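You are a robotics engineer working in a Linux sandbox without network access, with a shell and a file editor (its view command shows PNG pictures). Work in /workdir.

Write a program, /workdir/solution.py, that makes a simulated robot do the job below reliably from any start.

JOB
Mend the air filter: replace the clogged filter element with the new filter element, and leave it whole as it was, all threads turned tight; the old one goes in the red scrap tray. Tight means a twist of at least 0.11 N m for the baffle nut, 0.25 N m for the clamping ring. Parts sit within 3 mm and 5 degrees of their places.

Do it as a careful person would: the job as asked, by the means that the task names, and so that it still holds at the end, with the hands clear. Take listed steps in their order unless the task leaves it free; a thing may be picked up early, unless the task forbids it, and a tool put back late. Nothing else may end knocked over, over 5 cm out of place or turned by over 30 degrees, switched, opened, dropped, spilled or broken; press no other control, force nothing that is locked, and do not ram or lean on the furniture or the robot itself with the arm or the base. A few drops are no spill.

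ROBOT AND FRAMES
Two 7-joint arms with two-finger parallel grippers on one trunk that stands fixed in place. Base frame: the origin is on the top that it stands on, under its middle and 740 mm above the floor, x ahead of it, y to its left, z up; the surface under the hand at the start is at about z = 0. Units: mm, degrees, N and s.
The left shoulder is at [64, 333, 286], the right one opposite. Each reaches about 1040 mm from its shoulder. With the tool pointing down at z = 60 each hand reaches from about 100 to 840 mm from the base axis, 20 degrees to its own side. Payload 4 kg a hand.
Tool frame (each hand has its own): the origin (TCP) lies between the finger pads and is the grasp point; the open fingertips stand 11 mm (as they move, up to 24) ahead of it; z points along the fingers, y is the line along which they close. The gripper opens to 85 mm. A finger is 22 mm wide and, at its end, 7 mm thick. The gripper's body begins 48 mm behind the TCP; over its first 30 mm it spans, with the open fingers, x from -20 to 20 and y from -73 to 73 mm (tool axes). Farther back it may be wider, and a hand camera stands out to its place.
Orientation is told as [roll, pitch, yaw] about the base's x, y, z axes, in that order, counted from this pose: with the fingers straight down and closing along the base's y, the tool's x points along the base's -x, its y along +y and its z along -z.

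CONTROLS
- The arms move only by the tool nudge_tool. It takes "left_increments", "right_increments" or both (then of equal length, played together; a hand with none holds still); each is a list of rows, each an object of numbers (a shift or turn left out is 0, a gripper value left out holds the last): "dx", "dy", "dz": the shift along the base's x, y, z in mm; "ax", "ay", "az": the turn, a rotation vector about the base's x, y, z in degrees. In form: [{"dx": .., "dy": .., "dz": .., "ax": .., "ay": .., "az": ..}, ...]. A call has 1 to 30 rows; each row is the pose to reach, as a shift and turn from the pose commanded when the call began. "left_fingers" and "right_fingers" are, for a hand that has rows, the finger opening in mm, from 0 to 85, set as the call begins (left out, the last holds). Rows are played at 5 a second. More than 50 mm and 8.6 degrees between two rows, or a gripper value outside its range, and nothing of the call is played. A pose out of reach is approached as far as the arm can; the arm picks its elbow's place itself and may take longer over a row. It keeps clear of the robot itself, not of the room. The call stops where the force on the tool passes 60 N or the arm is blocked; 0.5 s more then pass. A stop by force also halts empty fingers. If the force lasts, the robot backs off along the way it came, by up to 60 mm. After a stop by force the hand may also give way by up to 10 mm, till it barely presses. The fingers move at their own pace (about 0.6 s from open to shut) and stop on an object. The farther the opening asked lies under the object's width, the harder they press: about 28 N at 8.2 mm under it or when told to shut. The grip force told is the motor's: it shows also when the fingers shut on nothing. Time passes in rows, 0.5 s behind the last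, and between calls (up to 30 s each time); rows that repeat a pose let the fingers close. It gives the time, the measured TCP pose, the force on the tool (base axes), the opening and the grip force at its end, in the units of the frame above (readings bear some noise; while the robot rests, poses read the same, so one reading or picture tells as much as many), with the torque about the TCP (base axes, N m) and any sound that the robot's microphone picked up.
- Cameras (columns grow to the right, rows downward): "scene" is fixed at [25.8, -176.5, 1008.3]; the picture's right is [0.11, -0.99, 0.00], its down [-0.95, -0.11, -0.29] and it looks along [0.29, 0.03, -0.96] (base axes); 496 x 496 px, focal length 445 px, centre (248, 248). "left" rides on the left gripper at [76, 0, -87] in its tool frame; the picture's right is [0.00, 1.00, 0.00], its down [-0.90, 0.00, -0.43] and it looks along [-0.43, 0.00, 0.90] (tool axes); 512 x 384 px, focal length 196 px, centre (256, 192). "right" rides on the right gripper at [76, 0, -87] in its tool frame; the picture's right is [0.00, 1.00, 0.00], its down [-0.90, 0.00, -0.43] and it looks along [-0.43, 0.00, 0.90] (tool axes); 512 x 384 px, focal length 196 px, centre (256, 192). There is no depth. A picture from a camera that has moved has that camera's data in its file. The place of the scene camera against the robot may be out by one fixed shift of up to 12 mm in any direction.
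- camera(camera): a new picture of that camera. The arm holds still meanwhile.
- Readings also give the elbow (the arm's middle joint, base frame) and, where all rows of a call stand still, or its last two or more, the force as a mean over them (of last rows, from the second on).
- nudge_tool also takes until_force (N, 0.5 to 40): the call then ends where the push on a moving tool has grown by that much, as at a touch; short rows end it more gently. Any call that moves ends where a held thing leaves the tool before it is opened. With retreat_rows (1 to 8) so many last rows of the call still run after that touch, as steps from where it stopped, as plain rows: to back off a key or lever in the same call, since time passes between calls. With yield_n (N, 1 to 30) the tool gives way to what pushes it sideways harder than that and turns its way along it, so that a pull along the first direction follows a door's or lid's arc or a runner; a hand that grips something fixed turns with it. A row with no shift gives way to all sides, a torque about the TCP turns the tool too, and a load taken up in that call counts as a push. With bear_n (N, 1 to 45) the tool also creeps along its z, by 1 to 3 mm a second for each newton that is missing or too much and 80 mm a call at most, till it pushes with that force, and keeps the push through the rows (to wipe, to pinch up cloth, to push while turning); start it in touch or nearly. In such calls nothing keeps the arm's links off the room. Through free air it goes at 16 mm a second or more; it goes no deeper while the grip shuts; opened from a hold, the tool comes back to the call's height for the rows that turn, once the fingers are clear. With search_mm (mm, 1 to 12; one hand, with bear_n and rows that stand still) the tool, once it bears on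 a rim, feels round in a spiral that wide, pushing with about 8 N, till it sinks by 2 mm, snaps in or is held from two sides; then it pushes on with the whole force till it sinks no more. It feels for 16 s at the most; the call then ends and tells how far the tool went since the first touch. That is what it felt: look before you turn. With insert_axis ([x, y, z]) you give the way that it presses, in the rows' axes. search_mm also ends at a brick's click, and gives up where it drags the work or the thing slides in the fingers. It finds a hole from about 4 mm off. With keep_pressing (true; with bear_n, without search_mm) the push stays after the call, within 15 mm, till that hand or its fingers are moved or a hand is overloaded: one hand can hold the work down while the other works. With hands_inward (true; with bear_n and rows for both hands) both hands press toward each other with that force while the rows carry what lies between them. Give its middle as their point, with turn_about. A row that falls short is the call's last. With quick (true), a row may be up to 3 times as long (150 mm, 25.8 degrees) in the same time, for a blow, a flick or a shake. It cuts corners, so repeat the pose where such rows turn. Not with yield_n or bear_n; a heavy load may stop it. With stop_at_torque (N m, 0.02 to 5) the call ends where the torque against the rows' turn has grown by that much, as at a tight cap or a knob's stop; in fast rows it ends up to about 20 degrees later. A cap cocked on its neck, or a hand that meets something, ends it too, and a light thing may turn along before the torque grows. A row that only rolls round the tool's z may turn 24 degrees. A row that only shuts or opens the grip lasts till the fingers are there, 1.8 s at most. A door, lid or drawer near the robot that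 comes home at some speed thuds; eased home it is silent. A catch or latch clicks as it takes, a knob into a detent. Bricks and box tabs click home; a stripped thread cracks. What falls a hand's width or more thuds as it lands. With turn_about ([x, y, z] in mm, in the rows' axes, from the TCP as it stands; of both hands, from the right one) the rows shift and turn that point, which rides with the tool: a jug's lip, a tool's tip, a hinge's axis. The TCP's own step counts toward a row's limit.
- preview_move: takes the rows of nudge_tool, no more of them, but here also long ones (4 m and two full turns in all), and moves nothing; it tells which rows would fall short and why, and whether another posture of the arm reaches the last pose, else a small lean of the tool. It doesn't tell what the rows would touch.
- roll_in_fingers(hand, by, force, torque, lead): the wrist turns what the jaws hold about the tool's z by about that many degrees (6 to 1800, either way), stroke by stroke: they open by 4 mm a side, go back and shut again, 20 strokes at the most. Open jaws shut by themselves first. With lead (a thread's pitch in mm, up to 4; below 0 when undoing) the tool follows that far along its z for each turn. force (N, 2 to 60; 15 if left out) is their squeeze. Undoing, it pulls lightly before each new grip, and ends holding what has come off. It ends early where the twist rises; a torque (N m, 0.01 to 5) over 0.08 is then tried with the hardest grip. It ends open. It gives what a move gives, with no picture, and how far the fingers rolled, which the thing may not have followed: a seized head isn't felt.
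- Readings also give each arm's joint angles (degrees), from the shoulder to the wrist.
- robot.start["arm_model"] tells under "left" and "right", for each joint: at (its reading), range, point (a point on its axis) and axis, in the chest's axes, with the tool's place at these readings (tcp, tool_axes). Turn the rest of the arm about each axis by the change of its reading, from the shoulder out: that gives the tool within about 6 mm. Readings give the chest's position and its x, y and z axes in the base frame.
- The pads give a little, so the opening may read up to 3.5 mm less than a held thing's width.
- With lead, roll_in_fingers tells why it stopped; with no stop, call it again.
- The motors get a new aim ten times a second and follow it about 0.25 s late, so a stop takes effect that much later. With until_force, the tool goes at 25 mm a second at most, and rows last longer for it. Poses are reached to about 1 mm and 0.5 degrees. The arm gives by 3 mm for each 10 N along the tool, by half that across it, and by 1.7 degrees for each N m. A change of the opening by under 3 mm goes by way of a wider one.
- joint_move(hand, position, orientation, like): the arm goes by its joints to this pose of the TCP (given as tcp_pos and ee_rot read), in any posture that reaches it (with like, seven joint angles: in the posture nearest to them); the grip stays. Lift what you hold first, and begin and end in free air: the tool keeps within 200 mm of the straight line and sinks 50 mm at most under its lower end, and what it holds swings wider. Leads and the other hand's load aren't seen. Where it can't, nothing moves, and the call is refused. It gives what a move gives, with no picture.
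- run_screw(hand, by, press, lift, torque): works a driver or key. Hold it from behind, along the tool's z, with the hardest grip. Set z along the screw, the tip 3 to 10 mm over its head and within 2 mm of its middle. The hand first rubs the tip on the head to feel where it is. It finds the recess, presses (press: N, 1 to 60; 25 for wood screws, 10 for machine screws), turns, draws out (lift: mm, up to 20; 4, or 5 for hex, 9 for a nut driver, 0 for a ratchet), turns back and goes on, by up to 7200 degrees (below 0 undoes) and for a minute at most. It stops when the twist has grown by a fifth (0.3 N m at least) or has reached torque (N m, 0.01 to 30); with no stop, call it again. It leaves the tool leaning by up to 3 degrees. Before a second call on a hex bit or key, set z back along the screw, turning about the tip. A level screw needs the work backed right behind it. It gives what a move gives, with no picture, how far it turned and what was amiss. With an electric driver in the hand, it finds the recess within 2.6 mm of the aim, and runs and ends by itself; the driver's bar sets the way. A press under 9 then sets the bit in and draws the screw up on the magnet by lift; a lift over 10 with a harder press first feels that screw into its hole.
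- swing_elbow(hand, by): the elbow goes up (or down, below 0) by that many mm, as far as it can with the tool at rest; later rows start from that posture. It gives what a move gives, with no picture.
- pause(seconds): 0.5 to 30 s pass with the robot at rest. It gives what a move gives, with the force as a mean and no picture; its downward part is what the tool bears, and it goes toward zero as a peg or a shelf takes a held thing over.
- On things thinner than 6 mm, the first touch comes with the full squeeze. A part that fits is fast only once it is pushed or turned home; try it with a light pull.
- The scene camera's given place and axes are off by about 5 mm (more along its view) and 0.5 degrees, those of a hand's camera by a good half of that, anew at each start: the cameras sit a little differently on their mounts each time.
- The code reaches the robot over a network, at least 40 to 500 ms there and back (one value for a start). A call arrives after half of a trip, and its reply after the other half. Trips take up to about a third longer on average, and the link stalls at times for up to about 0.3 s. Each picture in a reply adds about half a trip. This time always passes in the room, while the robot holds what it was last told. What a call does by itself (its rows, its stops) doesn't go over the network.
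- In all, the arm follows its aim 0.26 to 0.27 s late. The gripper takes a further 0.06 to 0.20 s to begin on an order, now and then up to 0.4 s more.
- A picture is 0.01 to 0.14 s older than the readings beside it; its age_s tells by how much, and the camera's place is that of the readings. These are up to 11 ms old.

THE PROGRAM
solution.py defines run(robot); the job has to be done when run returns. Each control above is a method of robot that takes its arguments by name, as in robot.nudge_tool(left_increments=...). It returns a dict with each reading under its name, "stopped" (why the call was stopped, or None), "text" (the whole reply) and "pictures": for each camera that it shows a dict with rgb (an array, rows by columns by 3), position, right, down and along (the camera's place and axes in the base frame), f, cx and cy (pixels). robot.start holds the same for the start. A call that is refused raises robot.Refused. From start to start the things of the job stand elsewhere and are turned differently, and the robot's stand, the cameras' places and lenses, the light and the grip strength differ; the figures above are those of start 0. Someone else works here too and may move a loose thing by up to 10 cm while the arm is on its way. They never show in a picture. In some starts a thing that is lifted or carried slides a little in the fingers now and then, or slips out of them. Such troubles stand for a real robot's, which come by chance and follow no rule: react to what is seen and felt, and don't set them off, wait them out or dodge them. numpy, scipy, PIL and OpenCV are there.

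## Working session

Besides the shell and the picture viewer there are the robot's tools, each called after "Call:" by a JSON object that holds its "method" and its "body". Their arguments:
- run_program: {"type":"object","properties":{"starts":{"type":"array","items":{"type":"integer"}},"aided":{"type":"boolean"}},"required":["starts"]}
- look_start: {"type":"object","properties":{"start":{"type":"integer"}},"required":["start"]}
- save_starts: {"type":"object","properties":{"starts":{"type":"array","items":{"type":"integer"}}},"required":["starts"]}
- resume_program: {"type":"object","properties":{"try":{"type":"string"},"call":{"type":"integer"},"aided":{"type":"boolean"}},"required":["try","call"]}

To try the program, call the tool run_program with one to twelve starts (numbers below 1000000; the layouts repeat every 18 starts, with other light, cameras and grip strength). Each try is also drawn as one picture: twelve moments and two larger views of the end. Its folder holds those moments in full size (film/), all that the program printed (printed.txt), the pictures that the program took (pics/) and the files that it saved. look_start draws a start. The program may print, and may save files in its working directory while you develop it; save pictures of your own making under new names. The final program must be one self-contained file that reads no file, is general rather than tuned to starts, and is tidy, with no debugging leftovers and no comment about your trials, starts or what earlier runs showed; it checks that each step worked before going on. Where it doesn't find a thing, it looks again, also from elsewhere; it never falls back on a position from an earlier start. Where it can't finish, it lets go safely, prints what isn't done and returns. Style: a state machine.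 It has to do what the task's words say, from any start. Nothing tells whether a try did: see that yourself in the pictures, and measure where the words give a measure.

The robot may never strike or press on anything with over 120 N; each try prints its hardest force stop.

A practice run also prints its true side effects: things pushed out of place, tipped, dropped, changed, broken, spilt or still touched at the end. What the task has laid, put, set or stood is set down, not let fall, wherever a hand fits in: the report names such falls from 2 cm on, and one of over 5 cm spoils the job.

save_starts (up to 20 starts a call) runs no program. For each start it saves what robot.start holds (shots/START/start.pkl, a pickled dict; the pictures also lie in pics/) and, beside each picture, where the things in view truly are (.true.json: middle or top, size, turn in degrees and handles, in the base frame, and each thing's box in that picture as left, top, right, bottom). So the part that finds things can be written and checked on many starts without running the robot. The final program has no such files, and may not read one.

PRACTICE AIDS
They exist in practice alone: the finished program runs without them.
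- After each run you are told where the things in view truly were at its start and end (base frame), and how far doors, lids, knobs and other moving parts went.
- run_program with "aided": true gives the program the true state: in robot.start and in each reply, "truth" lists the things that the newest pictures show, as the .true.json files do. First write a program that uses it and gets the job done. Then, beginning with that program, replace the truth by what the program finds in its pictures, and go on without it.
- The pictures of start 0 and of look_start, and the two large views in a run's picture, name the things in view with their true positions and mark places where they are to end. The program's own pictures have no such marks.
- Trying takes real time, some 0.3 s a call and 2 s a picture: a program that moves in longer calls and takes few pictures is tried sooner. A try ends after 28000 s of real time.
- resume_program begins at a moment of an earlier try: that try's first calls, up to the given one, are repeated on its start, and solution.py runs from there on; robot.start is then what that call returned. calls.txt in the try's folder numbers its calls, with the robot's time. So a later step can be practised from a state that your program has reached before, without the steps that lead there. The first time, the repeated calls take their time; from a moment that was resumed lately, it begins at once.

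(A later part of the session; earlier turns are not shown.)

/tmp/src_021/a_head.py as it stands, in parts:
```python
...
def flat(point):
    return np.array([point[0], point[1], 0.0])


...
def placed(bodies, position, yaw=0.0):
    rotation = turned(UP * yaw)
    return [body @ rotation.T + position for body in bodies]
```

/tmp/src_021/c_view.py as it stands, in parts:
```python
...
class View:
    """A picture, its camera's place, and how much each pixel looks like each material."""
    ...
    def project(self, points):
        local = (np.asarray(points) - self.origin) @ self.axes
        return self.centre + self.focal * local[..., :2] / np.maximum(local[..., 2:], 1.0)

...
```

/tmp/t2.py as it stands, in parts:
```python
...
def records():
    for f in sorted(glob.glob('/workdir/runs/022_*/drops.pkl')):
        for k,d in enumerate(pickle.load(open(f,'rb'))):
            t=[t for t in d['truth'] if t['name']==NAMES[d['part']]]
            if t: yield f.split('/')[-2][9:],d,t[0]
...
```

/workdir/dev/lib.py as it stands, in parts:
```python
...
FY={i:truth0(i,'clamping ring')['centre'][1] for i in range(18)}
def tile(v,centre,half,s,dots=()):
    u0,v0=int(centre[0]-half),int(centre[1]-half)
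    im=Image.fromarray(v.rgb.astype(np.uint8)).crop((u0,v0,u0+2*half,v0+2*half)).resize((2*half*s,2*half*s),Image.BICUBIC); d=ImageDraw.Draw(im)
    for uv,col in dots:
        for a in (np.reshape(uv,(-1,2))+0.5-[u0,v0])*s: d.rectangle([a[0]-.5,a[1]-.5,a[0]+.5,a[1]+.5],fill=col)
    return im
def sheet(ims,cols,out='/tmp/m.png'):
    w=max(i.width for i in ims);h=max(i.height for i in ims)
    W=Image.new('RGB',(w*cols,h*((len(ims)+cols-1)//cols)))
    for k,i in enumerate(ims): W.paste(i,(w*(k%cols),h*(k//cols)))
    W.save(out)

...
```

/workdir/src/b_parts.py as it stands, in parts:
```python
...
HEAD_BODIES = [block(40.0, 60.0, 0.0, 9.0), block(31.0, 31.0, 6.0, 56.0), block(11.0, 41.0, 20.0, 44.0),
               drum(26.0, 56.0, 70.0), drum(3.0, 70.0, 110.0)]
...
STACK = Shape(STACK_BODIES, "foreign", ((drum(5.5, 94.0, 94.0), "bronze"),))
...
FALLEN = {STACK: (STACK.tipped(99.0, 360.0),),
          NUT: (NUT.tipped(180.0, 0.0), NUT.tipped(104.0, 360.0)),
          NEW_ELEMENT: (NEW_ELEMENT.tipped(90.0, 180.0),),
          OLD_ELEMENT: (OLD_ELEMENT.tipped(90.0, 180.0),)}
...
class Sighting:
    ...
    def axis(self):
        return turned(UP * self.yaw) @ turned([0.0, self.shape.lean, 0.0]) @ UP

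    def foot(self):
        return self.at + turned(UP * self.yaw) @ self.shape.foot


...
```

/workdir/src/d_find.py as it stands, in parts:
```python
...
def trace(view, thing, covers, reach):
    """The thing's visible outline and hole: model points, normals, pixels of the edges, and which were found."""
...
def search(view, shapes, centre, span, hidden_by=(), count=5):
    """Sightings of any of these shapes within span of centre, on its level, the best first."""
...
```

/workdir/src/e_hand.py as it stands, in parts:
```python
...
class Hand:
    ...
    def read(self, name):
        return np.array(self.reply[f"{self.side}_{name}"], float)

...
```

```bash
cd /workdir; W=175 dev/lg 021_start2 0 400 | grep -v "swing_round_ring\|grip_ring\|grip_nut\|open_round" | cut -c1-170 | sed -n 1,400p | awk 'NR>24' | grep -v "^[0-9]* [0-9]* remove_nut \[" | tail -125
```

```text
167 333 remove_nut>is_fast [199.7,-250.4,136.2] [0.1,-0.2,-101.5] w 22.7 F [0.0,-0.4,-0.8] Tz 0.0 bafnut[200,-251,117,-10,0]
168 334 remove_nut>is_fast [199.8,-250.0,131.5] [0.1,-0.3,-101.5] w 22.7 F [1.1,-0.3,2.4] Tz -0.01 bafnut[200,-250,112,-10,0]
169 335 remove_nut>lift [199.2,-251.1,141.5] [0.1,-0.2,-101.5] w 22.7 F [-0.5,0.6,-0.5] Tz 0.0 bafnut[199,-251,122,-10,0]
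170 337 remove_nut>lift [200.3,-250.3,154.6] [0.1,-0.2,-101.5] w 22.7 F [0.6,0.0,0.6] Tz 0.02 bafnut[200,-250,135,-10,0]
172 341 park>bring_over>follow [49.7,-150.9,74.2] [0.1,-0.2,-121.4] w 22.7 F [0.3,-0.5,0.4] Tz -0.02 bafnut[50,-151,55,-30,0]
173 343 park>lower>settle [49.6,-150.4,75.1] [0.1,-0.1,-121.4] w 22.7 F [0.0,0.2,0.5] Tz -0.01 bafnut[50,-151,56,-30,0]
174 344 park>lower>settle [49.5,-150.6,76.7] [0.1,-0.1,-121.4] w 22.7 F [0.3,0.5,-0.2] Tz 0.04 bafnut[50,-151,57,-30,0]
175 346 remove_nut>park>lower [49.9,-150.7,45.5] [0.1,-0.1,-121.0] w 22.7 F [0.2,0.2,-0.1] Tz -0.04 bafnut[50,-151,26,-30,0]
176 349 remove_nut>park>lower [50.1,-150.8,29.6] [0.1,-0.1,-121.0] w 22.7 F [0.1,-0.5,0.2] Tz 0.01 bafnut[50,-151,10,-30,0] stopped in row 14 (left hand): the force on th
177 350 park>let_go>fingers [50.0,-150.8,29.5] [0.1,-0.1,-121.0] w 42.0 F [0.6,-0.8,-0.5] Tz 0.05
178 352 remove_nut>park>let_go [49.4,-150.3,76.4] [0.1,-0.1,-121.0] w 42.0 F [-0.9,-0.5,0.1] Tz -0.01
179 remove_nut>park>look PIC
## STATE scrap_old after call 179
181 359 locate_tray>views_of>follow [220.2,-347.0,150.9] [0.0,0.1,135.8] w 42.0 F [0.3,-0.7,0.1] Tz 0.01
182 locate_tray>views_of>look PIC
183 360 take_from_filter>go_over>fingers [220.2,-346.9,150.2] [0.1,0.1,135.8] w 44.1 F [-0.4,0.2,0.5] Tz 0.02
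185 362 take_from_filter>go_over>follow [199.2,-251.6,146.0] [0.0,-7.9,148.7] w 44.1 F [-0.2,-0.2,-0.7] Tz 0.01
186 363 take_from_filter>close_on>settle [201.5,-251.7,145.3] [0.0,-7.9,148.7] w 44.1 F [-1.2,-0.5,-0.1] Tz 0.02
187 366 scrap_old>take_from_filter>close_on [202.6,-251.2,100.2] [0.0,-7.9,148.7] w 44.1 F [0.5,0.7,-0.8] Tz 0.01
188 367 take_from_filter>close_on>settle [200.8,-251.8,100.7] [0.0,-7.9,148.2] w 44.1 F [0.3,-0.5,1.0] Tz -0.01
189 369 take_from_filter>close_on>fingers [201.0,-251.7,100.8] [-0.1,-7.9,148.2] w 25.8 F [0.3,0.6,0.5] Tz -0.02
190 370 scrap_old>take_from_filter>lift [202.1,-252.6,110.7] [0.0,-7.8,148.2] w 25.8 F [0.3,-0.1,-0.1] Tz -0.02
191 372 scrap_old>take_from_filter>lift [201.5,-252.1,162.5] [0.0,-7.8,148.2] w 25.8 F [0.5,0.2,-1.4] Tz 0.0
193 377 scrap_old>bring_over>follow [260.4,-384.7,87.4] [0.2,-8.3,-104.9] w 25.8 F [-0.1,-0.4,-0.6] Tz 0.01
194 scrap_old>look PIC cloele[260,-387,67,17,1]
195 379 scrap_old>lower [260.7,-384.4,55.0] [0.1,-8.2,-104.4] w 25.8 F [-0.2,0.9,0.4] Tz 0.02 cloele[260,-386,35,18,1]
196 382 scrap_old>lower [260.2,-385.7,40.7] [0.1,-8.2,-104.4] w 25.8 F [-0.9,-0.2,0.7] Tz 0.0 cloele[260,-388,20,18,0] stopped in row 13 (left hand): the force on the too
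197 384 scrap_old>let_go>fingers [260.2,-385.7,40.6] [0.1,-8.2,-104.4] w 44.1 F [-0.6,0.0,0.5] Tz -0.02
198 386 scrap_old>let_go [259.8,-385.2,85.6] [0.1,-8.2,-104.4] w 44.1 F [-0.4,0.3,0.1] Tz 0.02
## STATE fit_new after call 198
200 393 locate>views_of>follow [85.3,-171.2,148.3] [-0.1,-0.1,125.7] w 44.1 F [0.5,0.3,-0.5] Tz -0.01
201 394 locate>views_of>follow [85.7,-171.2,148.6] [0.0,-0.1,125.7] w 44.1 F [-0.3,0.3,-0.3] Tz 0.02
202 locate>views_of>look PIC
203 395 take_from_bench>go_over>fingers [85.7,-171.2,148.5] [0.0,-0.1,125.7] w 44.1 F [-0.4,0.6,-0.6] Tz -0.02
205 399 take_from_bench>go_over>follow [117.3,-214.7,81.8] [-0.1,-8.1,-159.2] w 44.1 F [0.4,-0.5,0.3] Tz 0.0
206 fit_new>take_from_bench>look PIC
207 401 fit_new>take_from_bench [119.0,-214.2,81.5] [-0.1,-8.1,-159.2] w 44.1 F [0.4,0.6,0.0] Tz -0.01
208 403 fit_new>take_from_bench>close_on [119.0,-214.4,36.0] [-0.2,-8.1,-159.2] w 44.1 F [0.2,0.6,0.7] Tz -0.02
209 405 take_from_bench>close_on>fingers [119.0,-214.9,36.2] [-0.2,-8.1,-159.2] w 25.6 F [-0.3,-0.9,0.1] Tz 0.03 newele[117,-215,16,102,0]
210 406 fit_new>take_from_bench>lift [119.0,-214.6,46.9] [-0.1,-8.1,-159.3] w 25.6 F [1.0,0.2,0.0] Tz -0.02 newele[117,-215,27,102,0]
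211 408 fit_new>take_from_bench>lift [119.0,-214.4,82.2] [-0.1,-8.1,-159.2] w 25.6 F [-0.5,0.0,0.0] Tz 0.02 newele[118,-215,62,102,0]
213 410 fit_new>bring_over>follow [203.3,-250.3,162.8] [-0.3,-8.1,-151.7] w 25.6 F [0.3,0.4,0.0] Tz 0.01 newele[202,-251,142,109,0]
214 411 fit_new>lower>settle [202.1,-249.9,163.0] [0.2,-7.8,-151.7] w 25.6 F [0.7,1.0,-0.7] Tz -0.01 newele[201,-251,143,109,0]
215 412 fit_new>lower>settle [200.2,-250.2,161.0] [-0.3,-8.1,-151.2] w 25.6 F [0.1,-0.8,-0.4] Tz 0.02 newele[199,-251,141,110,0]
216 413 fit_new>lower>settle [201.1,-249.9,162.3] [0.1,-8.2,-151.6] w 25.6 F [-0.9,-0.4,0.0] Tz -0.02 newele[200,-251,142,110,0]
217 416 fit_new>lower [199.9,-249.8,114.7] [0.1,-8.2,-151.5] w 25.6 F [-0.1,-0.6,0.1] Tz 0.04 newele[199,-251,94,110,0]
218 419 fit_new>lower [200.7,-249.9,103.8] [0.0,-8.0,-151.5] w 25.6 F [0.6,2.0,0.3] Tz -0.02 newele[200,-251,83,109,0] stopped in row 10 (left hand): the force on the too
219 420 fit_new>let_go>fingers [200.1,-251.0,103.4] [0.0,-8.0,-151.5] w 44.4 F [0.5,-0.2,-0.7] Tz 0.01 newele[200,-249,80,109,0]
220 422 fit_new>let_go [200.1,-250.0,145.5] [0.1,-8.0,-151.5] w 44.4 F [-0.6,0.3,0.1] Tz -0.01
221 fit_new>look PIC
## new [ 200.31785278 -250.24393098   64.        ] 0.7596365339874297
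## STATE start_nut after call 221
223 425 locate>views_of>follow [49.2,-149.7,150.4] [0.1,-0.1,-151.3] w 44.4 F [0.1,-0.1,0.5] Tz 0.0
224 locate>views_of>look PIC
225 426 take_from_bench>go_over>fingers [49.1,-149.8,150.4] [0.1,-0.1,-151.3] w 41.8 F [0.2,0.8,0.0] Tz 0.01
227 428 take_from_bench>go_over>follow [48.7,-151.0,78.6] [0.1,-0.1,-151.3] w 41.8 F [-0.1,-0.6,-0.2] Tz 0.0
228 start_nut>take_from_bench>look PIC
229 429 start_nut>take_from_bench [49.6,-151.4,78.3] [0.1,-0.1,-151.3] w 41.8 F [0.3,0.5,-0.6] Tz -0.02
230 430 take_from_bench>close_on>settle [50.0,-150.2,76.0] [0.1,-0.1,-151.3] w 41.8 F [-0.6,0.3,-0.1] Tz 0.01
231 431 take_from_bench>close_on>settle [50.4,-151.7,76.3] [0.1,-0.1,-151.3] w 41.8 F [0.5,-0.4,0.3] Tz -0.02
232 434 start_nut>take_from_bench>close_on [50.1,-150.8,29.4] [0.1,-0.1,-151.3] w 41.8 F [0.1,-0.7,-0.3] Tz -0.01
233 435 take_from_bench>close_on>fingers [50.2,-150.8,29.4] [0.1,-0.1,-151.3] w 23.1 F [-0.9,-0.1,-0.5] Tz 0.0
234 437 start_nut>take_from_bench>lift [50.4,-151.6,39.3] [0.1,-0.1,-151.3] w 23.1 F [0.4,-0.5,-0.1] Tz -0.02 bafnut[50,-152,20,-30,0]
235 438 start_nut>take_from_bench>lift [49.8,-152.0,76.1] [0.1,-0.1,-151.3] w 23.1 F [1.0,-0.3,-0.2] Tz -0.03 bafnut[50,-152,57,-30,0]
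237 442 start_nut>bring_over>follow [199.6,-251.4,156.0] [0.3,-0.1,-101.5] w 23.1 F [0.4,1.5,0.4] Tz 0.04 bafnut[200,-252,136,20,0]
238 443 start_nut>seat_held>lower [199.1,-251.3,147.2] [0.3,-0.1,-101.5] w 23.1 F [0.2,0.1,0.4] Tz 0.01 bafnut[199,-252,128,20,0]
239 445 start_nut>seat_held>lower [199.4,-251.2,136.5] [0.3,0.0,-101.5] w 23.1 F [0.7,0.6,0.5] Tz -0.01 bafnut[199,-251,117,20,0] stopped in row 10 (left hand): the force
240 452 start_nut>seat_held>feel [199.9,-249.6,131.3] [0.4,-0.4,-101.6] w 23.1 F [0.3,0.1,0.5] Tz 0.01 bafnut[200,-250,112,20,0] the left tool went since the first touch:
241 455 start_nut [200.3,-250.1,130.9] [0.6,0.0,118.3] w 23.1 F [0.5,-2.4,1.1] Tz -0.01 bafnut[200,-250,112,-120,0]
242 457 start_nut>is_fast [200.3,-250.0,130.9] [0.6,0.1,118.2] w 23.1 F [0.7,-1.3,0.1] Tz -0.04 stopped in row 6 (left hand): the force on the tool changed by as much as 
243 458 start_nut>is_fast [200.3,-250.0,130.9] [0.6,0.1,118.3] w 23.1 F [0.0,0.0,2.6] Tz -0.01
## STATE tighten_nut after call 243
246 465 tighten_nut [199.5,-249.0,131.6] [0.3,-0.1,117.9] w 22.3 F [-2.5,6.1,0.8] Tz 0.0 bafnut[200,-250,111,101,0]
249 472 tighten_nut [199.3,-248.8,131.2] [0.2,-0.2,118.0] w 22.7 F [-3.2,5.8,1.9] Tz -0.01 bafnut[200,-250,111,-40,0]
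252 479 tighten_nut [199.5,-249.2,131.1] [0.3,-0.3,118.3] w 22.9 F [-2.9,6.5,1.1] Tz -0.01 bafnut[200,-250,110,-180,0]
255 486 tighten_nut [199.7,-249.0,131.0] [0.3,-0.2,118.4] w 22.2 F [-1.7,6.0,1.8] Tz 0.0 bafnut[200,-250,110,41,0]
258 493 tighten_nut [199.8,-249.3,130.6] [0.4,-0.2,118.0] w 22.7 F [-1.4,7.1,1.2] Tz 0.0 bafnut[200,-250,110,-100,0]
261 501 tighten_nut [199.7,-249.0,130.0] [0.2,-0.3,118.1] w 22.8 F [-1.9,8.5,2.4] Tz 0.03 bafnut[200,-250,109,119,0]
264 507 tighten_nut [199.6,-249.2,129.6] [0.3,-0.2,118.2] w 22.4 F [-1.3,7.3,1.8] Tz 0.04 bafnut[200,-250,109,-20,0]
267 515 tighten_nut [199.6,-249.2,128.7] [0.3,-0.1,118.1] w 22.9 F [-1.8,7.5,1.5] Tz 0.01 bafnut[200,-250,109,-161,0]
270 522 tighten_nut [199.3,-248.4,129.4] [0.1,-0.2,117.8] w 22.8 F [-2.9,8.0,3.4] Tz 0.01 bafnut[200,-250,108,57,0]
273 529 tighten_nut [199.5,-249.0,128.7] [0.2,-0.2,117.9] w 22.3 F [-3.7,6.9,2.8] Tz -0.01 bafnut[200,-250,108,-81,0]
276 536 tighten_nut [199.8,-249.5,127.9] [0.3,0.1,117.9] w 22.2 F [-1.0,5.2,0.9] Tz 0.0 bafnut[200,-250,107,137,0]
279 543 tighten_nut [199.6,-249.0,126.7] [0.1,-0.1,118.3] w 23.1 F [-2.1,5.7,1.6] Tz 0.02 bafnut[200,-250,107,-3,0]
282 551 tighten_nut [199.6,-249.0,127.0] [0.5,-0.3,118.3] w 22.2 F [-3.2,5.6,2.0] Tz -0.02 bafnut[200,-250,107,-141,0]
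285 560 tighten_nut [199.8,-249.1,126.7] [0.5,-0.2,118.2] w 22.7 F [-3.9,5.7,3.3] Tz 0.03 bafnut[200,-250,106,77,0]
288 567 tighten_nut [199.7,-250.1,126.5] [0.3,0.0,-160.3] w 22.7 F [-1.0,1.1,0.1] Tz -0.1 bafnut[200,-250,106,20,0] stopped in row 8 (left hand): the torque grew by the a
290 589 tighten_nut>tighten [199.7,-250.3,127.1] [0.1,0.1,-147.6] w 36.0 F [-0.4,0.4,0.7] Tz -0.01 bafnut[200,-250,106,16,0] fingers rolled: 11.0 strokes: 3 stopped: the 
291 590 tighten_nut>fingers [199.7,-250.3,127.0] [0.1,0.2,-147.6] w 42.3 F [1.0,0.4,-0.6] Tz 0.01
292 591 tighten_nut [197.8,-250.0,172.8] [0.1,0.2,-147.6] w 42.3 F [-1.0,1.1,-0.4] Tz -0.02
## STATE fit_stack after call 292
294 594 locate>views_of>follow [338.3,-249.7,203.8] [0.0,0.3,-124.1] w 42.3 F [-0.3,0.6,-1.0] Tz -0.03
295 locate>views_of>look PIC
296 595 take_from_bench>go_over>fingers [338.0,-249.8,204.0] [0.0,0.3,-124.1] w 62.2 F [0.4,0.7,-0.6] Tz -0.01
298 597 take_from_bench>go_over>follow [336.5,-251.6,131.0] [0.0,0.3,-124.1] w 62.2 F [1.0,0.7,-0.4] Tz 0.04
299 fit_stack>take_from_bench>look PIC
300 598 fit_stack>take_from_bench [338.7,-251.9,130.9] [0.0,0.3,-124.1] w 62.2 F [-0.5,-0.4,0.7] Tz 0.01
301 599 take_from_bench>close_on>settle [338.9,-251.7,132.9] [0.1,0.0,-124.5] w 62.2 F [-0.6,-0.3,0.1] Tz -0.02
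302 602 fit_stack>take_from_bench>close_on [339.6,-252.1,88.8] [0.0,0.0,-124.5] w 62.2 F [0.2,-0.1,-0.2] Tz 0.0
303 603 take_from_bench>close_on>settle [339.5,-252.2,87.6] [0.0,0.0,-124.5] w 62.2 F [-0.2,1.0,0.5] Tz -0.03
304 604 take_from_bench>close_on>fingers [339.5,-252.2,87.7] [0.1,0.0,-124.5] w 39.3 F [-0.1,-0.2,0.3] Tz 0.0 filbow[340,-252,51,-92,0] bowgua[340,-252,37,-93,0]
305 606 fit_stack>take_from_bench>lift [339.6,-252.2,97.1] [0.0,0.0,-124.5] w 39.3 F [0.6,-0.1,-0.6] Tz 0.01 filbow[340,-251,61,-92,0] bowgua[340,-251,47,-93,0] clarin[34
306 607 fit_stack>take_from_bench>lift [338.8,-251.5,133.6] [0.0,0.0,-124.5] w 39.3 F [0.4,-0.2,-0.7] Tz -0.01 filbow[339,-251,97,-92,0] bowgua[339,-251,83,-93,0] clarin[
308 610 fit_stack>bring_over>follow [199.5,-252.7,216.6] [0.0,0.1,-121.5] w 39.3 F [0.6,0.4,-1.6] Tz 0.02 filbow[200,-252,180,-89,0] bowgua[200,-252,166,-90,0] clarin[200
309 611 seat_held>lower>settle [200.4,-250.7,217.9] [0.0,0.1,-121.5] w 39.3 F [-0.7,-0.8,-0.7] Tz 0.0 filbow[201,-250,181,-89,0] bowgua[201,-250,167,-90,0] clarin[201,-25
310 614 fit_stack>seat_held>lower [199.2,-248.8,168.1] [0.0,0.1,-121.5] w 39.3 F [0.2,-0.9,-1.1] Tz -0.02 filbow[200,-248,131,-89,0] bowgua[200,-248,117,-90,0] clarin[200
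311 617 fit_stack>seat_held>lower [199.7,-249.4,155.9] [0.0,0.1,-121.5] w 39.3 F [1.0,-0.2,0.3] Tz 0.0 filbow[200,-249,119,-89,0] bowgua[200,-249,105,-90,0] clarin[200,-2
312 624 fit_stack>seat_held>feel [197.4,-251.7,148.4] [0.8,0.2,-121.6] w 39.3 F [0.5,0.6,-0.6] Tz -0.02 filbow[198,-251,112,-89,1] bowgua[199,-251,98,-91,1] clarin[200,-2
313 626 fit_stack>let_go>fingers [197.4,-251.7,148.3] [0.7,0.2,-121.6] w 62.0 F [0.8,-0.9,-0.3] Tz 0.01 filbow[200,-250,111,-89,0] bowgua[200,-250,97,-91,0]
314 628 fit_stack>let_go [200.2,-250.4,192.8] [0.7,0.2,-121.6] w 62.0 F [0.5,-0.7,0.4] Tz 0.01
315 fit_stack>look PIC
## STATE tighten_ring after call 315
317 633 reach_for_ring>travel>follow [186.1,-192.5,230.0] [0.7,0.2,88.4] w 62.0 F [-0.1,-0.7,0.1] Tz -0.01
318 634 tighten_ring>reach_for_ring>fingers [186.2,-192.6,229.9] [0.7,0.2,88.4] w 85.2 F [-0.1,0.5,0.0] Tz -0.01
319 641 tighten_ring>reach_for_ring>jump [215.0,-161.7,208.6] [0.4,62.0,81.1] w 85.2 F [0.0,-0.3,-0.1] Tz -0.01
320 642 tighten_ring>reach_for_ring [212.3,-181.4,115.1] [0.4,62.0,81.0] w 85.2 F [0.1,0.4,0.0] Tz -0.03
321 643 tighten_ring>reach_for_ring>settle [211.2,-182.4,116.9] [-0.3,62.1,80.2] w 85.2 F [0.5,-0.8,-0.1] Tz 0.01
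322 647 tighten_ring>reach_for_ring [199.9,-246.7,84.8] [-0.2,62.1,80.2] w 85.2 F [0.7,0.2,0.0] Tz 0.02
323 648 tighten_ring>reach_for_ring>settle [200.0,-246.7,84.9] [-0.2,62.1,80.2] w 85.2 F [0.6,0.0,-0.6] Tz -0.01
378 777 tighten_ring>leave_ring>fingers [200.7,-244.9,78.7] [0.6,61.8,83.1] w 80.5 F [0.3,0.6,-0.4] Tz -0.01
380 780 tighten_ring>leave_ring [212.9,-181.8,110.9] [0.6,61.8,81.1] w 85.1 F [0.7,-0.4,-0.5] Tz 0.01
381 781 tighten_ring>leave_ring [216.0,-162.3,229.6] [0.6,61.8,81.1] w 85.1 F [-0.4,0.7,0.1] Tz 0.0
382 789 tighten_ring>leave_ring>jump [185.7,-192.6,230.0] [0.1,-0.2,88.7] w 85.1 F [-0.1,0.2,0.5] Tz -0.01
## STATE finish after call 382
383 finish>look PIC
```

View /workdir/runs/021_start2/film.png

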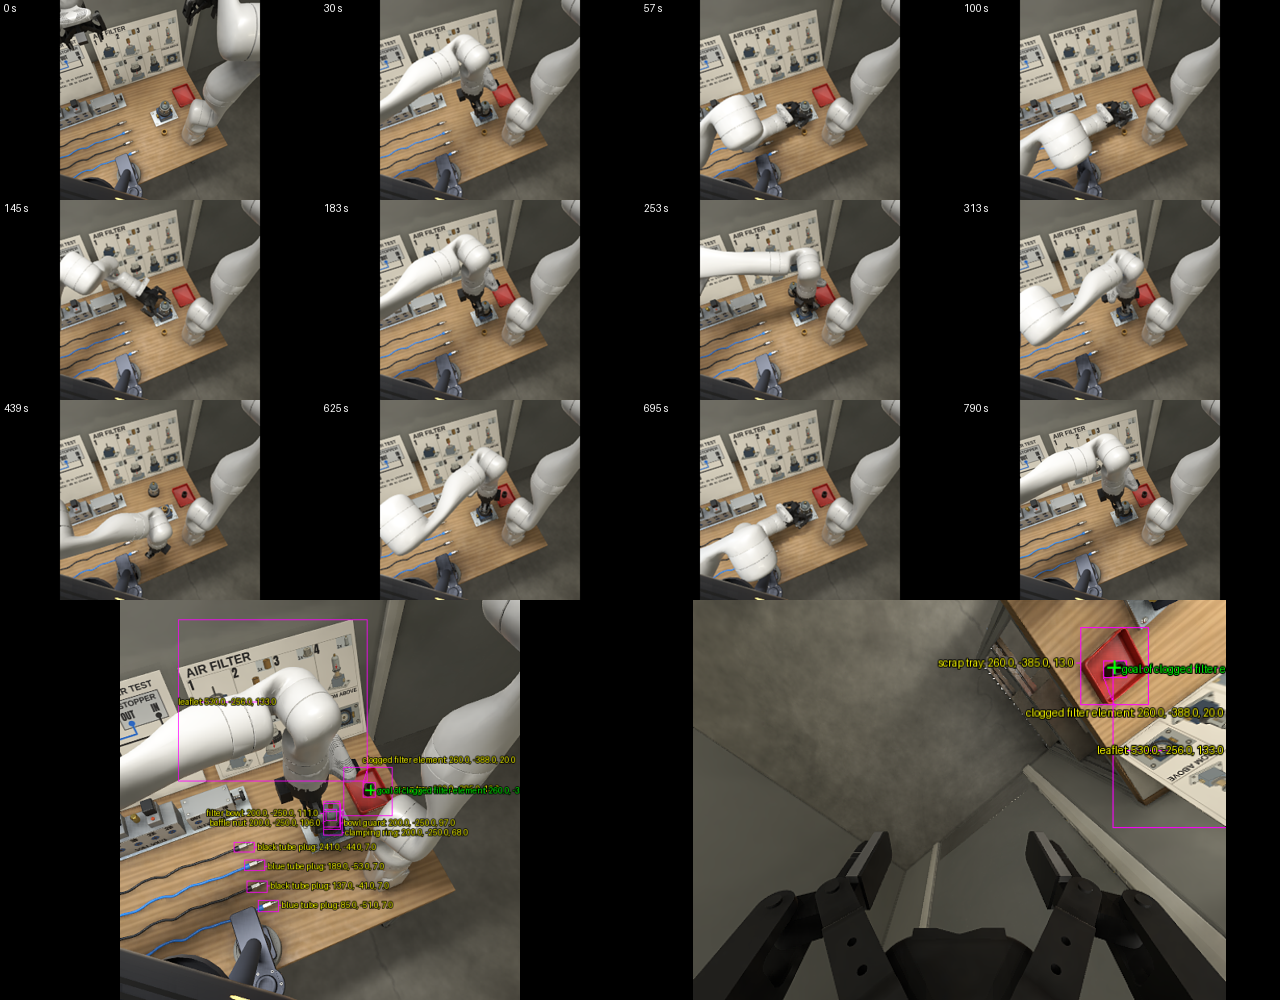

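```bash
cd /workdir; grep -h "landed" runs/022_*/log.txt | grep -v "nowhere" | grep "bowl" | cut -c1-200; echo; for s in 4 5; do grep -B1 "is_fast" runs/022_start$s/log.txt | head -12 | cut -c1-200; echo; done; ls shots | wc -l; grep -n "^##" runs/022_start36/log.txt | head
```

```text
## landed filter bowl [374.0, -262.0, 24.0] -60.0 98 ([368.0, -264.0, 26.0], 98) ([345.0, -275.0, 30.0], 92)
## landed filter bowl [121.0, -196.0, 51.0] -129.0 0 ([121.0, -196.0, 37.0], 0) ([121.0, -197.0, 10.0], 0)
## landed filter bowl [201.0, -234.0, 51.0] -73.0 0 ([200.0, -234.0, 37.0], 0) ([200.0, -234.0, 10.0], 0)
## landed filter bowl [68.0, -175.0, 51.0] -38.0 0 ([68.0, -176.0, 37.0], 0) ([68.0, -176.0, 10.0], 0)
## landed filter bowl [328.0, -202.0, 25.0] -86.0 103 ([315.0, -202.0, 28.0], 104) ([314.0, -202.0, 30.0], 116)
## landed filter bowl [136.0, -124.0, 23.0] -57.0 99 ([127.0, -130.0, 26.0], 99) ([111.0, -141.0, 30.0], 97)
## landed filter bowl [58.0, -156.0, 51.0] -135.0 0 ([58.0, -156.0, 37.0], 0) ([59.0, -156.0, 10.0], 0)

76 157 undo_ring>swing_round_ring [199.0,-246.0,84.5] [0.1,62.2,105.7] w 58.5 F [1.9,-3.4,0.2] Tz 0.06 clarin[200,-250,74,161,0]
77 159 undo_ring>is_fast [199.0,-246.0,84.6] [0.2,62.1,105.8] w 58.5 F [4.0,-5.5,-4.9] Tz 0.0
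78 161 undo_ring>is_fast [199.0,-246.0,84.6] [0.5,62.2,106.0] w 58.5 F [3.6,-6.4,0.1] Tz 0.01
--
104 215 undo_ring>swing_round_ring [198.8,-245.9,83.2] [-0.6,62.3,104.9] w 58.7 F [2.1,-1.5,0.4] Tz -0.03 filbow[200,-251,111,-90,0] bowgua[200,-251,97,-90,0] clarin[200,-250,74,-134,0]
105 217 undo_ring>is_fast [198.8,-245.9,83.2] [-0.5,62.2,105.0] w 58.7 F [0.3,-2.1,0.8] Tz 0.02 stopped in row 6 (left hand): the force on the tool changed by as much as was asked; the c
106 218 undo_ring>is_fast [198.8,-245.9,83.2] [-0.5,62.3,105.0] w 58.7 F [0.7,0.4,0.4] Tz -0.01
--
109 225 undo_ring>swing_round_ring [199.3,-246.3,84.3] [-0.6,62.1,104.7] w 59.1 F [-2.1,-0.2,1.7] Tz 0.01 filbow[200,-250,111,-90,0] bowgua[200,-250,97,-90,0] clarin[200,-250,74,-69,0]
110 227 undo_ring>is_fast [198.6,-245.8,89.4] [-0.6,62.2,104.7] w 59.1 F [-0.3,-0.4,-0.2] Tz -0.02 clarin[200,-249,79,-69,0]
111 228 undo_ring>is_fast [198.9,-245.9,85.6] [-0.6,62.2,104.7] w 59.1 F [0.8,-1.4,-0.7] Tz -0.01 clarin[200,-250,76,-69,0]

75 149 undo_ring>swing_round_ring [198.4,-244.0,83.6] [0.8,62.0,106.3] w 59.6 F [-1.9,3.4,1.8] Tz 0.0 clarin[200,-250,74,-170,0]
76 151 undo_ring>is_fast [198.4,-244.0,83.6] [0.8,61.7,106.3] w 59.6 F [-2.5,2.2,-5.3] Tz -0.02
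77 152 undo_ring>is_fast [198.5,-244.0,83.6] [0.9,61.7,106.4] w 59.6 F [-2.5,2.4,-3.0] Tz -0.01
--
104 205 undo_ring>swing_round_ring [198.3,-243.6,84.5] [-0.5,62.0,105.0] w 59.0 F [-1.8,3.0,1.2] Tz -0.01 clarin[200,-250,74,-104,0]
105 207 undo_ring>is_fast [198.3,-243.6,84.5] [-0.5,61.8,105.1] w 59.0 F [0.2,0.2,1.0] Tz -0.04 stopped in row 6 (left hand): the force on the tool changed by as much as was asked; the c
106 207 undo_ring>is_fast [198.3,-243.7,84.5] [-0.6,61.8,105.0] w 59.0 F [-0.2,0.7,-0.7] Tz 0.03
--
109 215 undo_ring>swing_round_ring [198.6,-243.6,84.8] [-0.5,61.8,104.9] w 58.6 F [0.1,-1.4,2.2] Tz 0.0 filbow[200,-250,111,-90,0] clarin[200,-250,74,-40,0]
110 217 undo_ring>is_fast [198.5,-243.4,89.4] [-0.4,61.8,105.0] w 58.6 F [-0.8,-0.8,0.4] Tz -0.03 clarin[200,-249,79,-40,0]
111 218 undo_ring>is_fast [198.2,-244.1,84.9] [-0.5,61.7,104.9] w 58.6 F [0.0,-0.6,-3.8] Tz 0.01 clarin[200,-250,74,-40,0]

18
1:## STATE survey after call 0
18:## survey: the views of the filter do not agree
19:## STATE recover after call 23
```

```bash
cd /workdir; cat > /tmp/t3.py <<'E'
exec(open('/tmp/t2.py').read().split("if __name__")[0])
ims=[]
for run,d,t in records():
    if t['name']=='filter bowl' and t['tilt']>20 and d['kind']=='near':
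        v=View(d['pic'],d['opening'],d['mount']); c=np.array(t['centre'])
        head=placed(HEAD_BODIES,np.array([200,FY[int(run)%18],0.]))
        f=search(v,FALLEN[STACK],flat(c),60.0,head)
        pts=trace(v,f[0],head,2)[0] if f else np.zeros((0,3))
        print(run,c,t['tilt'],f and (round(f[0].score,2),(f[0].foot()+51*f[0].axis()-c).round(1),round(f[0].yaw)))
        ims.append(tile(v,v.project(c),55,3,[(v.project(pts),'cyan')]))
sheet(ims,3)
E
python3 /tmp/t3.py
```

```text
11 [ 374. -262.   24.] 98 (0.61, array([0.4, 1.1, 0.6]), 24)
11 [ 374. -262.   24.] 98 (0.63, array([-0. ,  1.5,  0.6]), 24)
11 [ 374. -262.   24.] 98 (0.63, array([-0.1,  1.3,  0.6]), 24)
28 [ 328. -202.   25.] 103 (0.55, array([ 0.8,  0.3, -0.4]), 0)
28 [ 328. -202.   25.] 103 (0.53, array([ 0.9,  0.3, -0.4]), 1)
28 [ 328. -202.   25.] 103 (0.58, array([ 0.7,  0.4, -0.4]), 1)
5 [ 136. -124.   23.] 99 (0.69, array([ 0.8, -0.3,  1.6]), 34)
5 [ 136. -124.   23.] 99 (0.7, array([0.9, 0.7, 1.6]), 34)
5 [ 136. -124.   23.] 99 (0.71, array([1.6, 0.2, 1.6]), 35)
```

View /tmp/m.png

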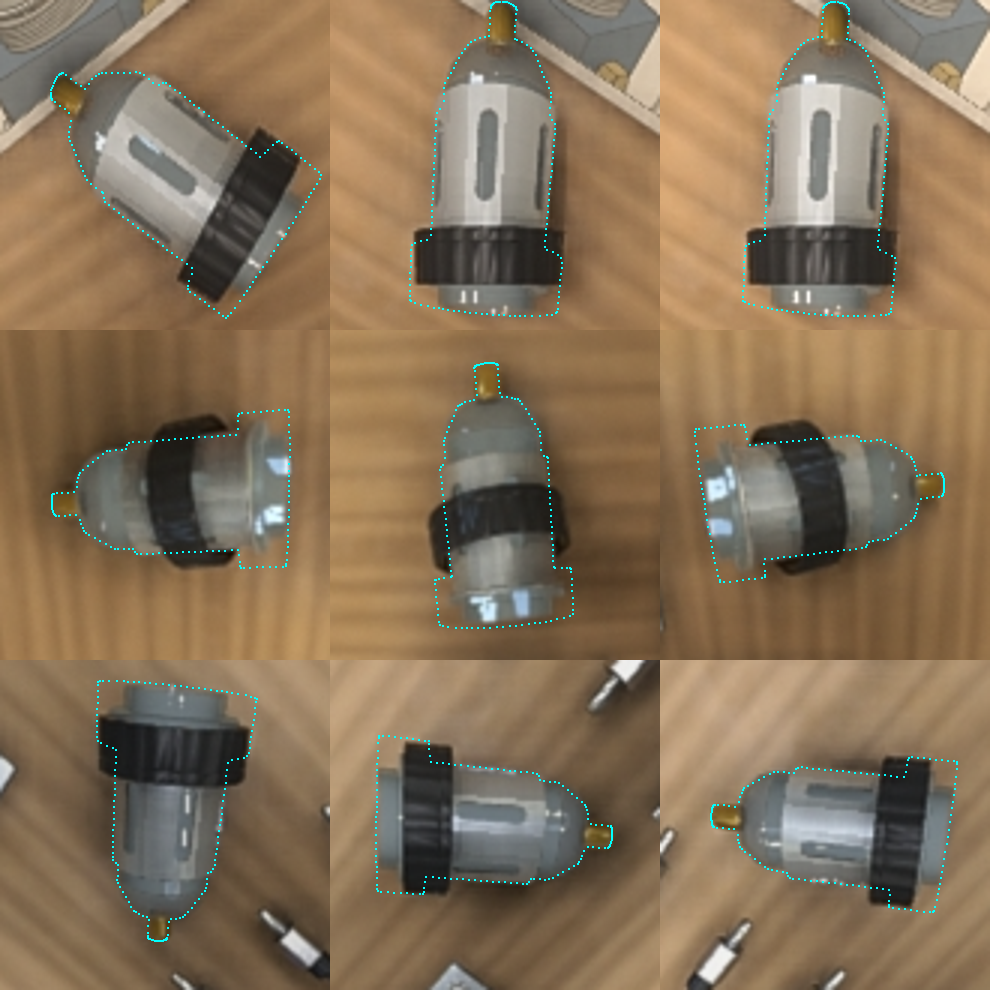

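```bash
cd /workdir; for f in runs/0{17,18,19,20,21}_*/log.txt; do if grep -q "fit_new>let_go" $f; then echo $f; grep -E "fit_new>lower \[|fit_new>let_go|^## new|seat_held>feel|fit_stack>let_go>fingers" $f | sed -E 's/ w .*Tz [-0-9.]+//' | cut -c1-170 | tail -n +2; fi; done | head -70
```

```text
runs/018_start0/log.txt
276 503.5 _run_module_as_main>_run_code>fit_new>lower [200.5, -249.1, 99.5] [0.2, 0.1, -151.6] newelem[199,-250,80,34,0] stopped in row 11 (left hand): the force on the t
277 505.1 _run_code>fit_new>let_go>fingers [199.2, -249.5, 99.3] [0.2, 0.1, -151.6]
278 507.2 _run_module_as_main>_run_code>fit_new>let_go [199.0, -249.6, 145.5] [-0.2, 0.2, -151.5]
## new Sighting(shape=Shape(bodies=[array([[ 1.30000000e+01,  0.00000000e+00,  0.00000000e+00],
runs/019_start3/log.txt
282 541 fit_new>lower [199.9,-250.3,99.0] [0.0,0.0,-121.6] newele[200,-251,80,-140,0] stopped in row 12 (left hand): the force on the tool changed by as much as was asked
283 542 fit_new>let_go>fingers [200.3,-251.7,98.9] [0.0,0.0,-121.6]
284 544 fit_new>let_go [200.2,-250.7,145.1] [0.0,0.0,-121.6]
## new [ 200.20401301 -250.94088667   64.        ] 0.854080718982948
runs/021_start13/log.txt
220 450 fit_new>lower [201.8,-246.8,100.3] [0.0,-16.3,-121.5] newele[200,-250,80,107,0] stopped in row 13 (left hand): the force on the tool changed by as much as was ask
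221 452 fit_new>let_go>fingers [201.8,-246.8,100.3] [0.0,-16.3,-121.5]
222 454 fit_new>let_go [199.9,-245.1,146.5] [0.0,-16.3,-121.5]
## new [ 199.10073104 -249.88023415   64.        ] 0.7172258889116874
runs/021_start14/log.txt
219 418 fit_new>lower [203.3,-301.1,100.5] [-0.1,-15.7,162.6] newele[199,-300,80,-33,0] stopped in row 12 (left hand): the force on the tool changed by as much as was ask
220 420 fit_new>let_go>fingers [201.5,-301.6,100.7] [-0.1,-15.7,162.6]
221 422 fit_new>let_go [202.7,-300.9,147.4] [-0.1,-15.7,162.6]
## new [ 199.20862471 -300.13639913   64.        ] 0.7335246074616242
240 462 start_nut>seat_held>feel [200.3,-299.2,131.6] [-0.1,-0.8,-105.9] bafnut[200,-300,112,87,0] the left tool went since the first touch: [0.1, 0.2, -0.4]
314 634 fit_stack>seat_held>feel [196.9,-299.9,148.0] [0.5,0.1,-152.4] filbow[199,-299,111,-45,1] bowgua[199,-299,97,-45,1] clarin[200,-300,74,-30,0] the left tool went s
315 636 fit_stack>let_go>fingers [196.9,-299.9,148.0] [0.5,0.1,-152.4] filbow[199,-300,111,-45,0] bowgua[200,-300,97,-45,0]
runs/021_start2/log.txt
218 419 fit_new>lower [200.7,-249.9,103.8] [0.0,-8.0,-151.5] newele[200,-251,83,109,0] stopped in row 10 (left hand): the force on the tool changed by as much as was aske
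219 420 fit_new>let_go>fingers [200.1,-251.0,103.4] [0.0,-8.0,-151.5] newele[200,-249,80,109,0]
220 422 fit_new>let_go [200.1,-250.0,145.5] [0.1,-8.0,-151.5]
## new [ 200.31785278 -250.24393098   64.        ] 0.7596365339874297
240 452 start_nut>seat_held>feel [199.9,-249.6,131.3] [0.4,-0.4,-101.6] bafnut[200,-250,112,20,0] the left tool went since the first touch: [0.6, 1.6, -5.0] stopped in ro
312 624 fit_stack>seat_held>feel [197.4,-251.7,148.4] [0.8,0.2,-121.6] filbow[198,-251,112,-89,1] bowgua[199,-251,98,-91,1] clarin[200,-250,74,-44,0] the left tool went s
313 626 fit_stack>let_go>fingers [197.4,-251.7,148.3] [0.7,0.2,-121.6] filbow[200,-250,111,-89,0] bowgua[200,-250,97,-91,0]
runs/021_start7/log.txt
222 438 fit_new>lower [200.2,-300.0,99.2] [0.1,-0.1,147.4] newele[200,-300,80,83,1] stopped in row 12 (left hand): the force on the tool changed by as much as was asked; 
223 439 fit_new>let_go>fingers [200.2,-300.0,99.1] [0.1,-0.1,147.5] newele[200,-300,80,83,0]
224 441 fit_new>let_go [200.3,-300.3,144.9] [0.1,-0.1,147.5]
## new [ 200.14258306 -299.84325773   64.        ] 0.8099914940947641
311 645 fit_stack>seat_held>feel [199.6,-300.3,146.7] [-0.1,0.5,-122.2] filbow[200,-300,111,-105,0] bowgua[200,-300,97,-105,0] clarin[200,-300,74,-87,0] the left tool wen
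312 647 fit_stack>let_go>fingers [199.6,-300.3,146.7] [-0.1,0.4,-122.2]
runs/021_start9/log.txt
216 413 fit_new>lower [200.6,-252.1,98.9] [0.0,-0.1,118.6] newele[199,-250,80,48,0] stopped in row 12 (left hand): the force on the tool changed by as much as was asked; 
217 414 fit_new>let_go>fingers [199.6,-251.8,98.9] [0.0,-0.1,118.6]
218 416 fit_new>let_go [200.0,-251.6,144.0] [0.0,-0.1,118.6]
## new [ 199.61568115 -251.25923145   64.        ] 0.8212463044043372
238 446 start_nut>seat_held>feel [200.4,-247.6,132.5] [0.1,-0.5,-101.5] bafnut[200,-250,112,118,0] the left tool went since the first touch: [0.9, 3.9, -5.8] stopped in r
307 626 fit_stack>seat_held>feel [198.2,-249.3,147.9] [0.5,0.7,-151.9] filbow[198,-249,111,-136,1] bowgua[199,-250,97,-136,1] clarin[200,-250,74,-95,0] the left tool went
308 627 fit_stack>let_go>fingers [198.2,-249.3,147.9] [0.5,0.7,-151.9] filbow[199,-250,111,-136,0] bowgua[199,-250,97,-136,0]
```

```bash
cd /workdir; grep -E "tighten_ring>(swing|grip_ring>fingers)" runs/021_start7/log.txt | grep -v "grip_ring" | sed -E 's/tighten_ring>//' | cut -c1-190 | tail -22; grep -n "the left tool went" runs/021_start7/log.txt | head -1; python3 - <<'E'
import re
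t=open('/workdir/runs/021_start7/calls.txt').read().split('\n')
print([l[:400] for l in t if 'search_mm' in l][:2])
E
```

```text
323 675 swing_round_ring [204.1,-296.5,83.5] [0.1,61.8,39.4] w 58.5 F [0.8,-0.8,0.4] Tz 0.03 clarin[200,-300,74,-152,0]
326 682 swing_round_ring [204.8,-296.3,83.8] [-0.8,61.9,38.7] w 58.9 F [2.1,-0.6,2.1] Tz -0.01 clarin[200,-300,74,143,0]
329 690 swing_round_ring [204.2,-296.6,83.0] [0.0,61.8,39.5] w 58.8 F [2.2,-3.3,-0.2] Tz 0.03 clarin[200,-300,73,77,0]
332 698 swing_round_ring [203.9,-296.7,82.6] [-0.5,62.0,39.0] w 59.3 F [3.2,-4.1,0.1] Tz -0.04 clarin[200,-300,73,11,0]
335 705 swing_round_ring [204.1,-296.7,82.5] [0.2,61.8,39.7] w 59.0 F [4.2,-4.2,0.0] Tz -0.02 clarin[200,-300,72,-54,0]
338 714 swing_round_ring [203.8,-296.8,81.7] [0.2,61.8,39.9] w 59.3 F [-2.3,2.4,0.8] Tz 0.02 clarin[200,-300,72,-118,0]
341 721 swing_round_ring [204.3,-296.4,81.4] [-0.3,61.8,39.3] w 59.1 F [-1.3,0.5,1.9] Tz -0.08 clarin[200,-300,72,178,0]
344 728 swing_round_ring [204.1,-296.7,81.5] [0.4,62.0,39.7] w 59.1 F [-0.2,-0.4,3.9] Tz -0.05 clarin[200,-300,71,113,0]
347 735 swing_round_ring [204.3,-296.5,80.0] [0.2,61.8,39.5] w 59.0 F [0.2,-0.1,-0.5] Tz 0.04 clarin[200,-300,71,49,0]
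350 742 swing_round_ring [204.0,-296.6,80.5] [0.2,61.9,39.6] w 58.1 F [-0.9,-2.4,3.4] Tz 0.02 clarin[200,-300,71,-16,0]
353 750 swing_round_ring [204.3,-296.7,80.1] [0.5,61.9,39.9] w 58.8 F [1.1,-2.2,2.8] Tz -0.02 clarin[200,-300,70,-81,0]
356 757 swing_round_ring [204.3,-296.5,79.1] [-0.2,61.9,39.5] w 59.0 F [0.0,0.2,0.2] Tz -0.01 clarin[200,-300,70,-145,0]
359 765 swing_round_ring [204.1,-296.5,78.8] [0.0,61.8,39.5] w 59.0 F [0.7,-2.2,2.2] Tz 0.02 clarin[200,-300,70,150,0]
362 773 swing_round_ring [203.8,-296.6,78.3] [0.3,61.8,39.8] w 59.2 F [0.1,0.0,0.5] Tz 0.0 clarin[200,-300,69,85,0]
365 781 swing_round_ring [204.0,-296.5,78.2] [0.1,61.7,39.5] w 59.2 F [-0.9,-1.7,3.7] Tz 0.01 clarin[200,-300,69,21,0]
368 789 swing_round_ring [204.3,-296.4,78.2] [-0.1,61.8,39.1] w 58.8 F [1.1,-1.8,2.9] Tz -0.05 clarin[200,-300,69,-44,0]
371 797 swing_round_ring [202.9,-296.1,77.3] [0.3,61.9,53.1] w 58.5 F [-0.8,-0.7,1.2] Tz 0.11 clarin[200,-300,68,-95,0] stopped in row 12 (left hand): the torque grew by the amount asked; th
374 803 swing_round_ring [200.8,-294.3,78.1] [0.1,61.8,82.6] w 59.3 F [1.4,0.2,0.3] Tz -0.46 clarin[200,-300,68,-97,0] stopped in row 4 (left hand): the torque grew by the amount asked; the 
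293:311 645 fit_stack>seat_held>feel [199.6,-300.3,146.7] [-0.1,0.5,-122.2] w 39.6 F [0.7,-0.1,-0.1] Tz 0.01 filbow[200,-300,111,-105,0] bowgua[200,-300,97,-105,0] clarin[200,-300,74,-87,0] the left tool went since the first touch: [-0.3, -1.1, -8.0] stopped in row 3 (left hand): it sank and bears again, or is held from two sides; the comm
[]
```

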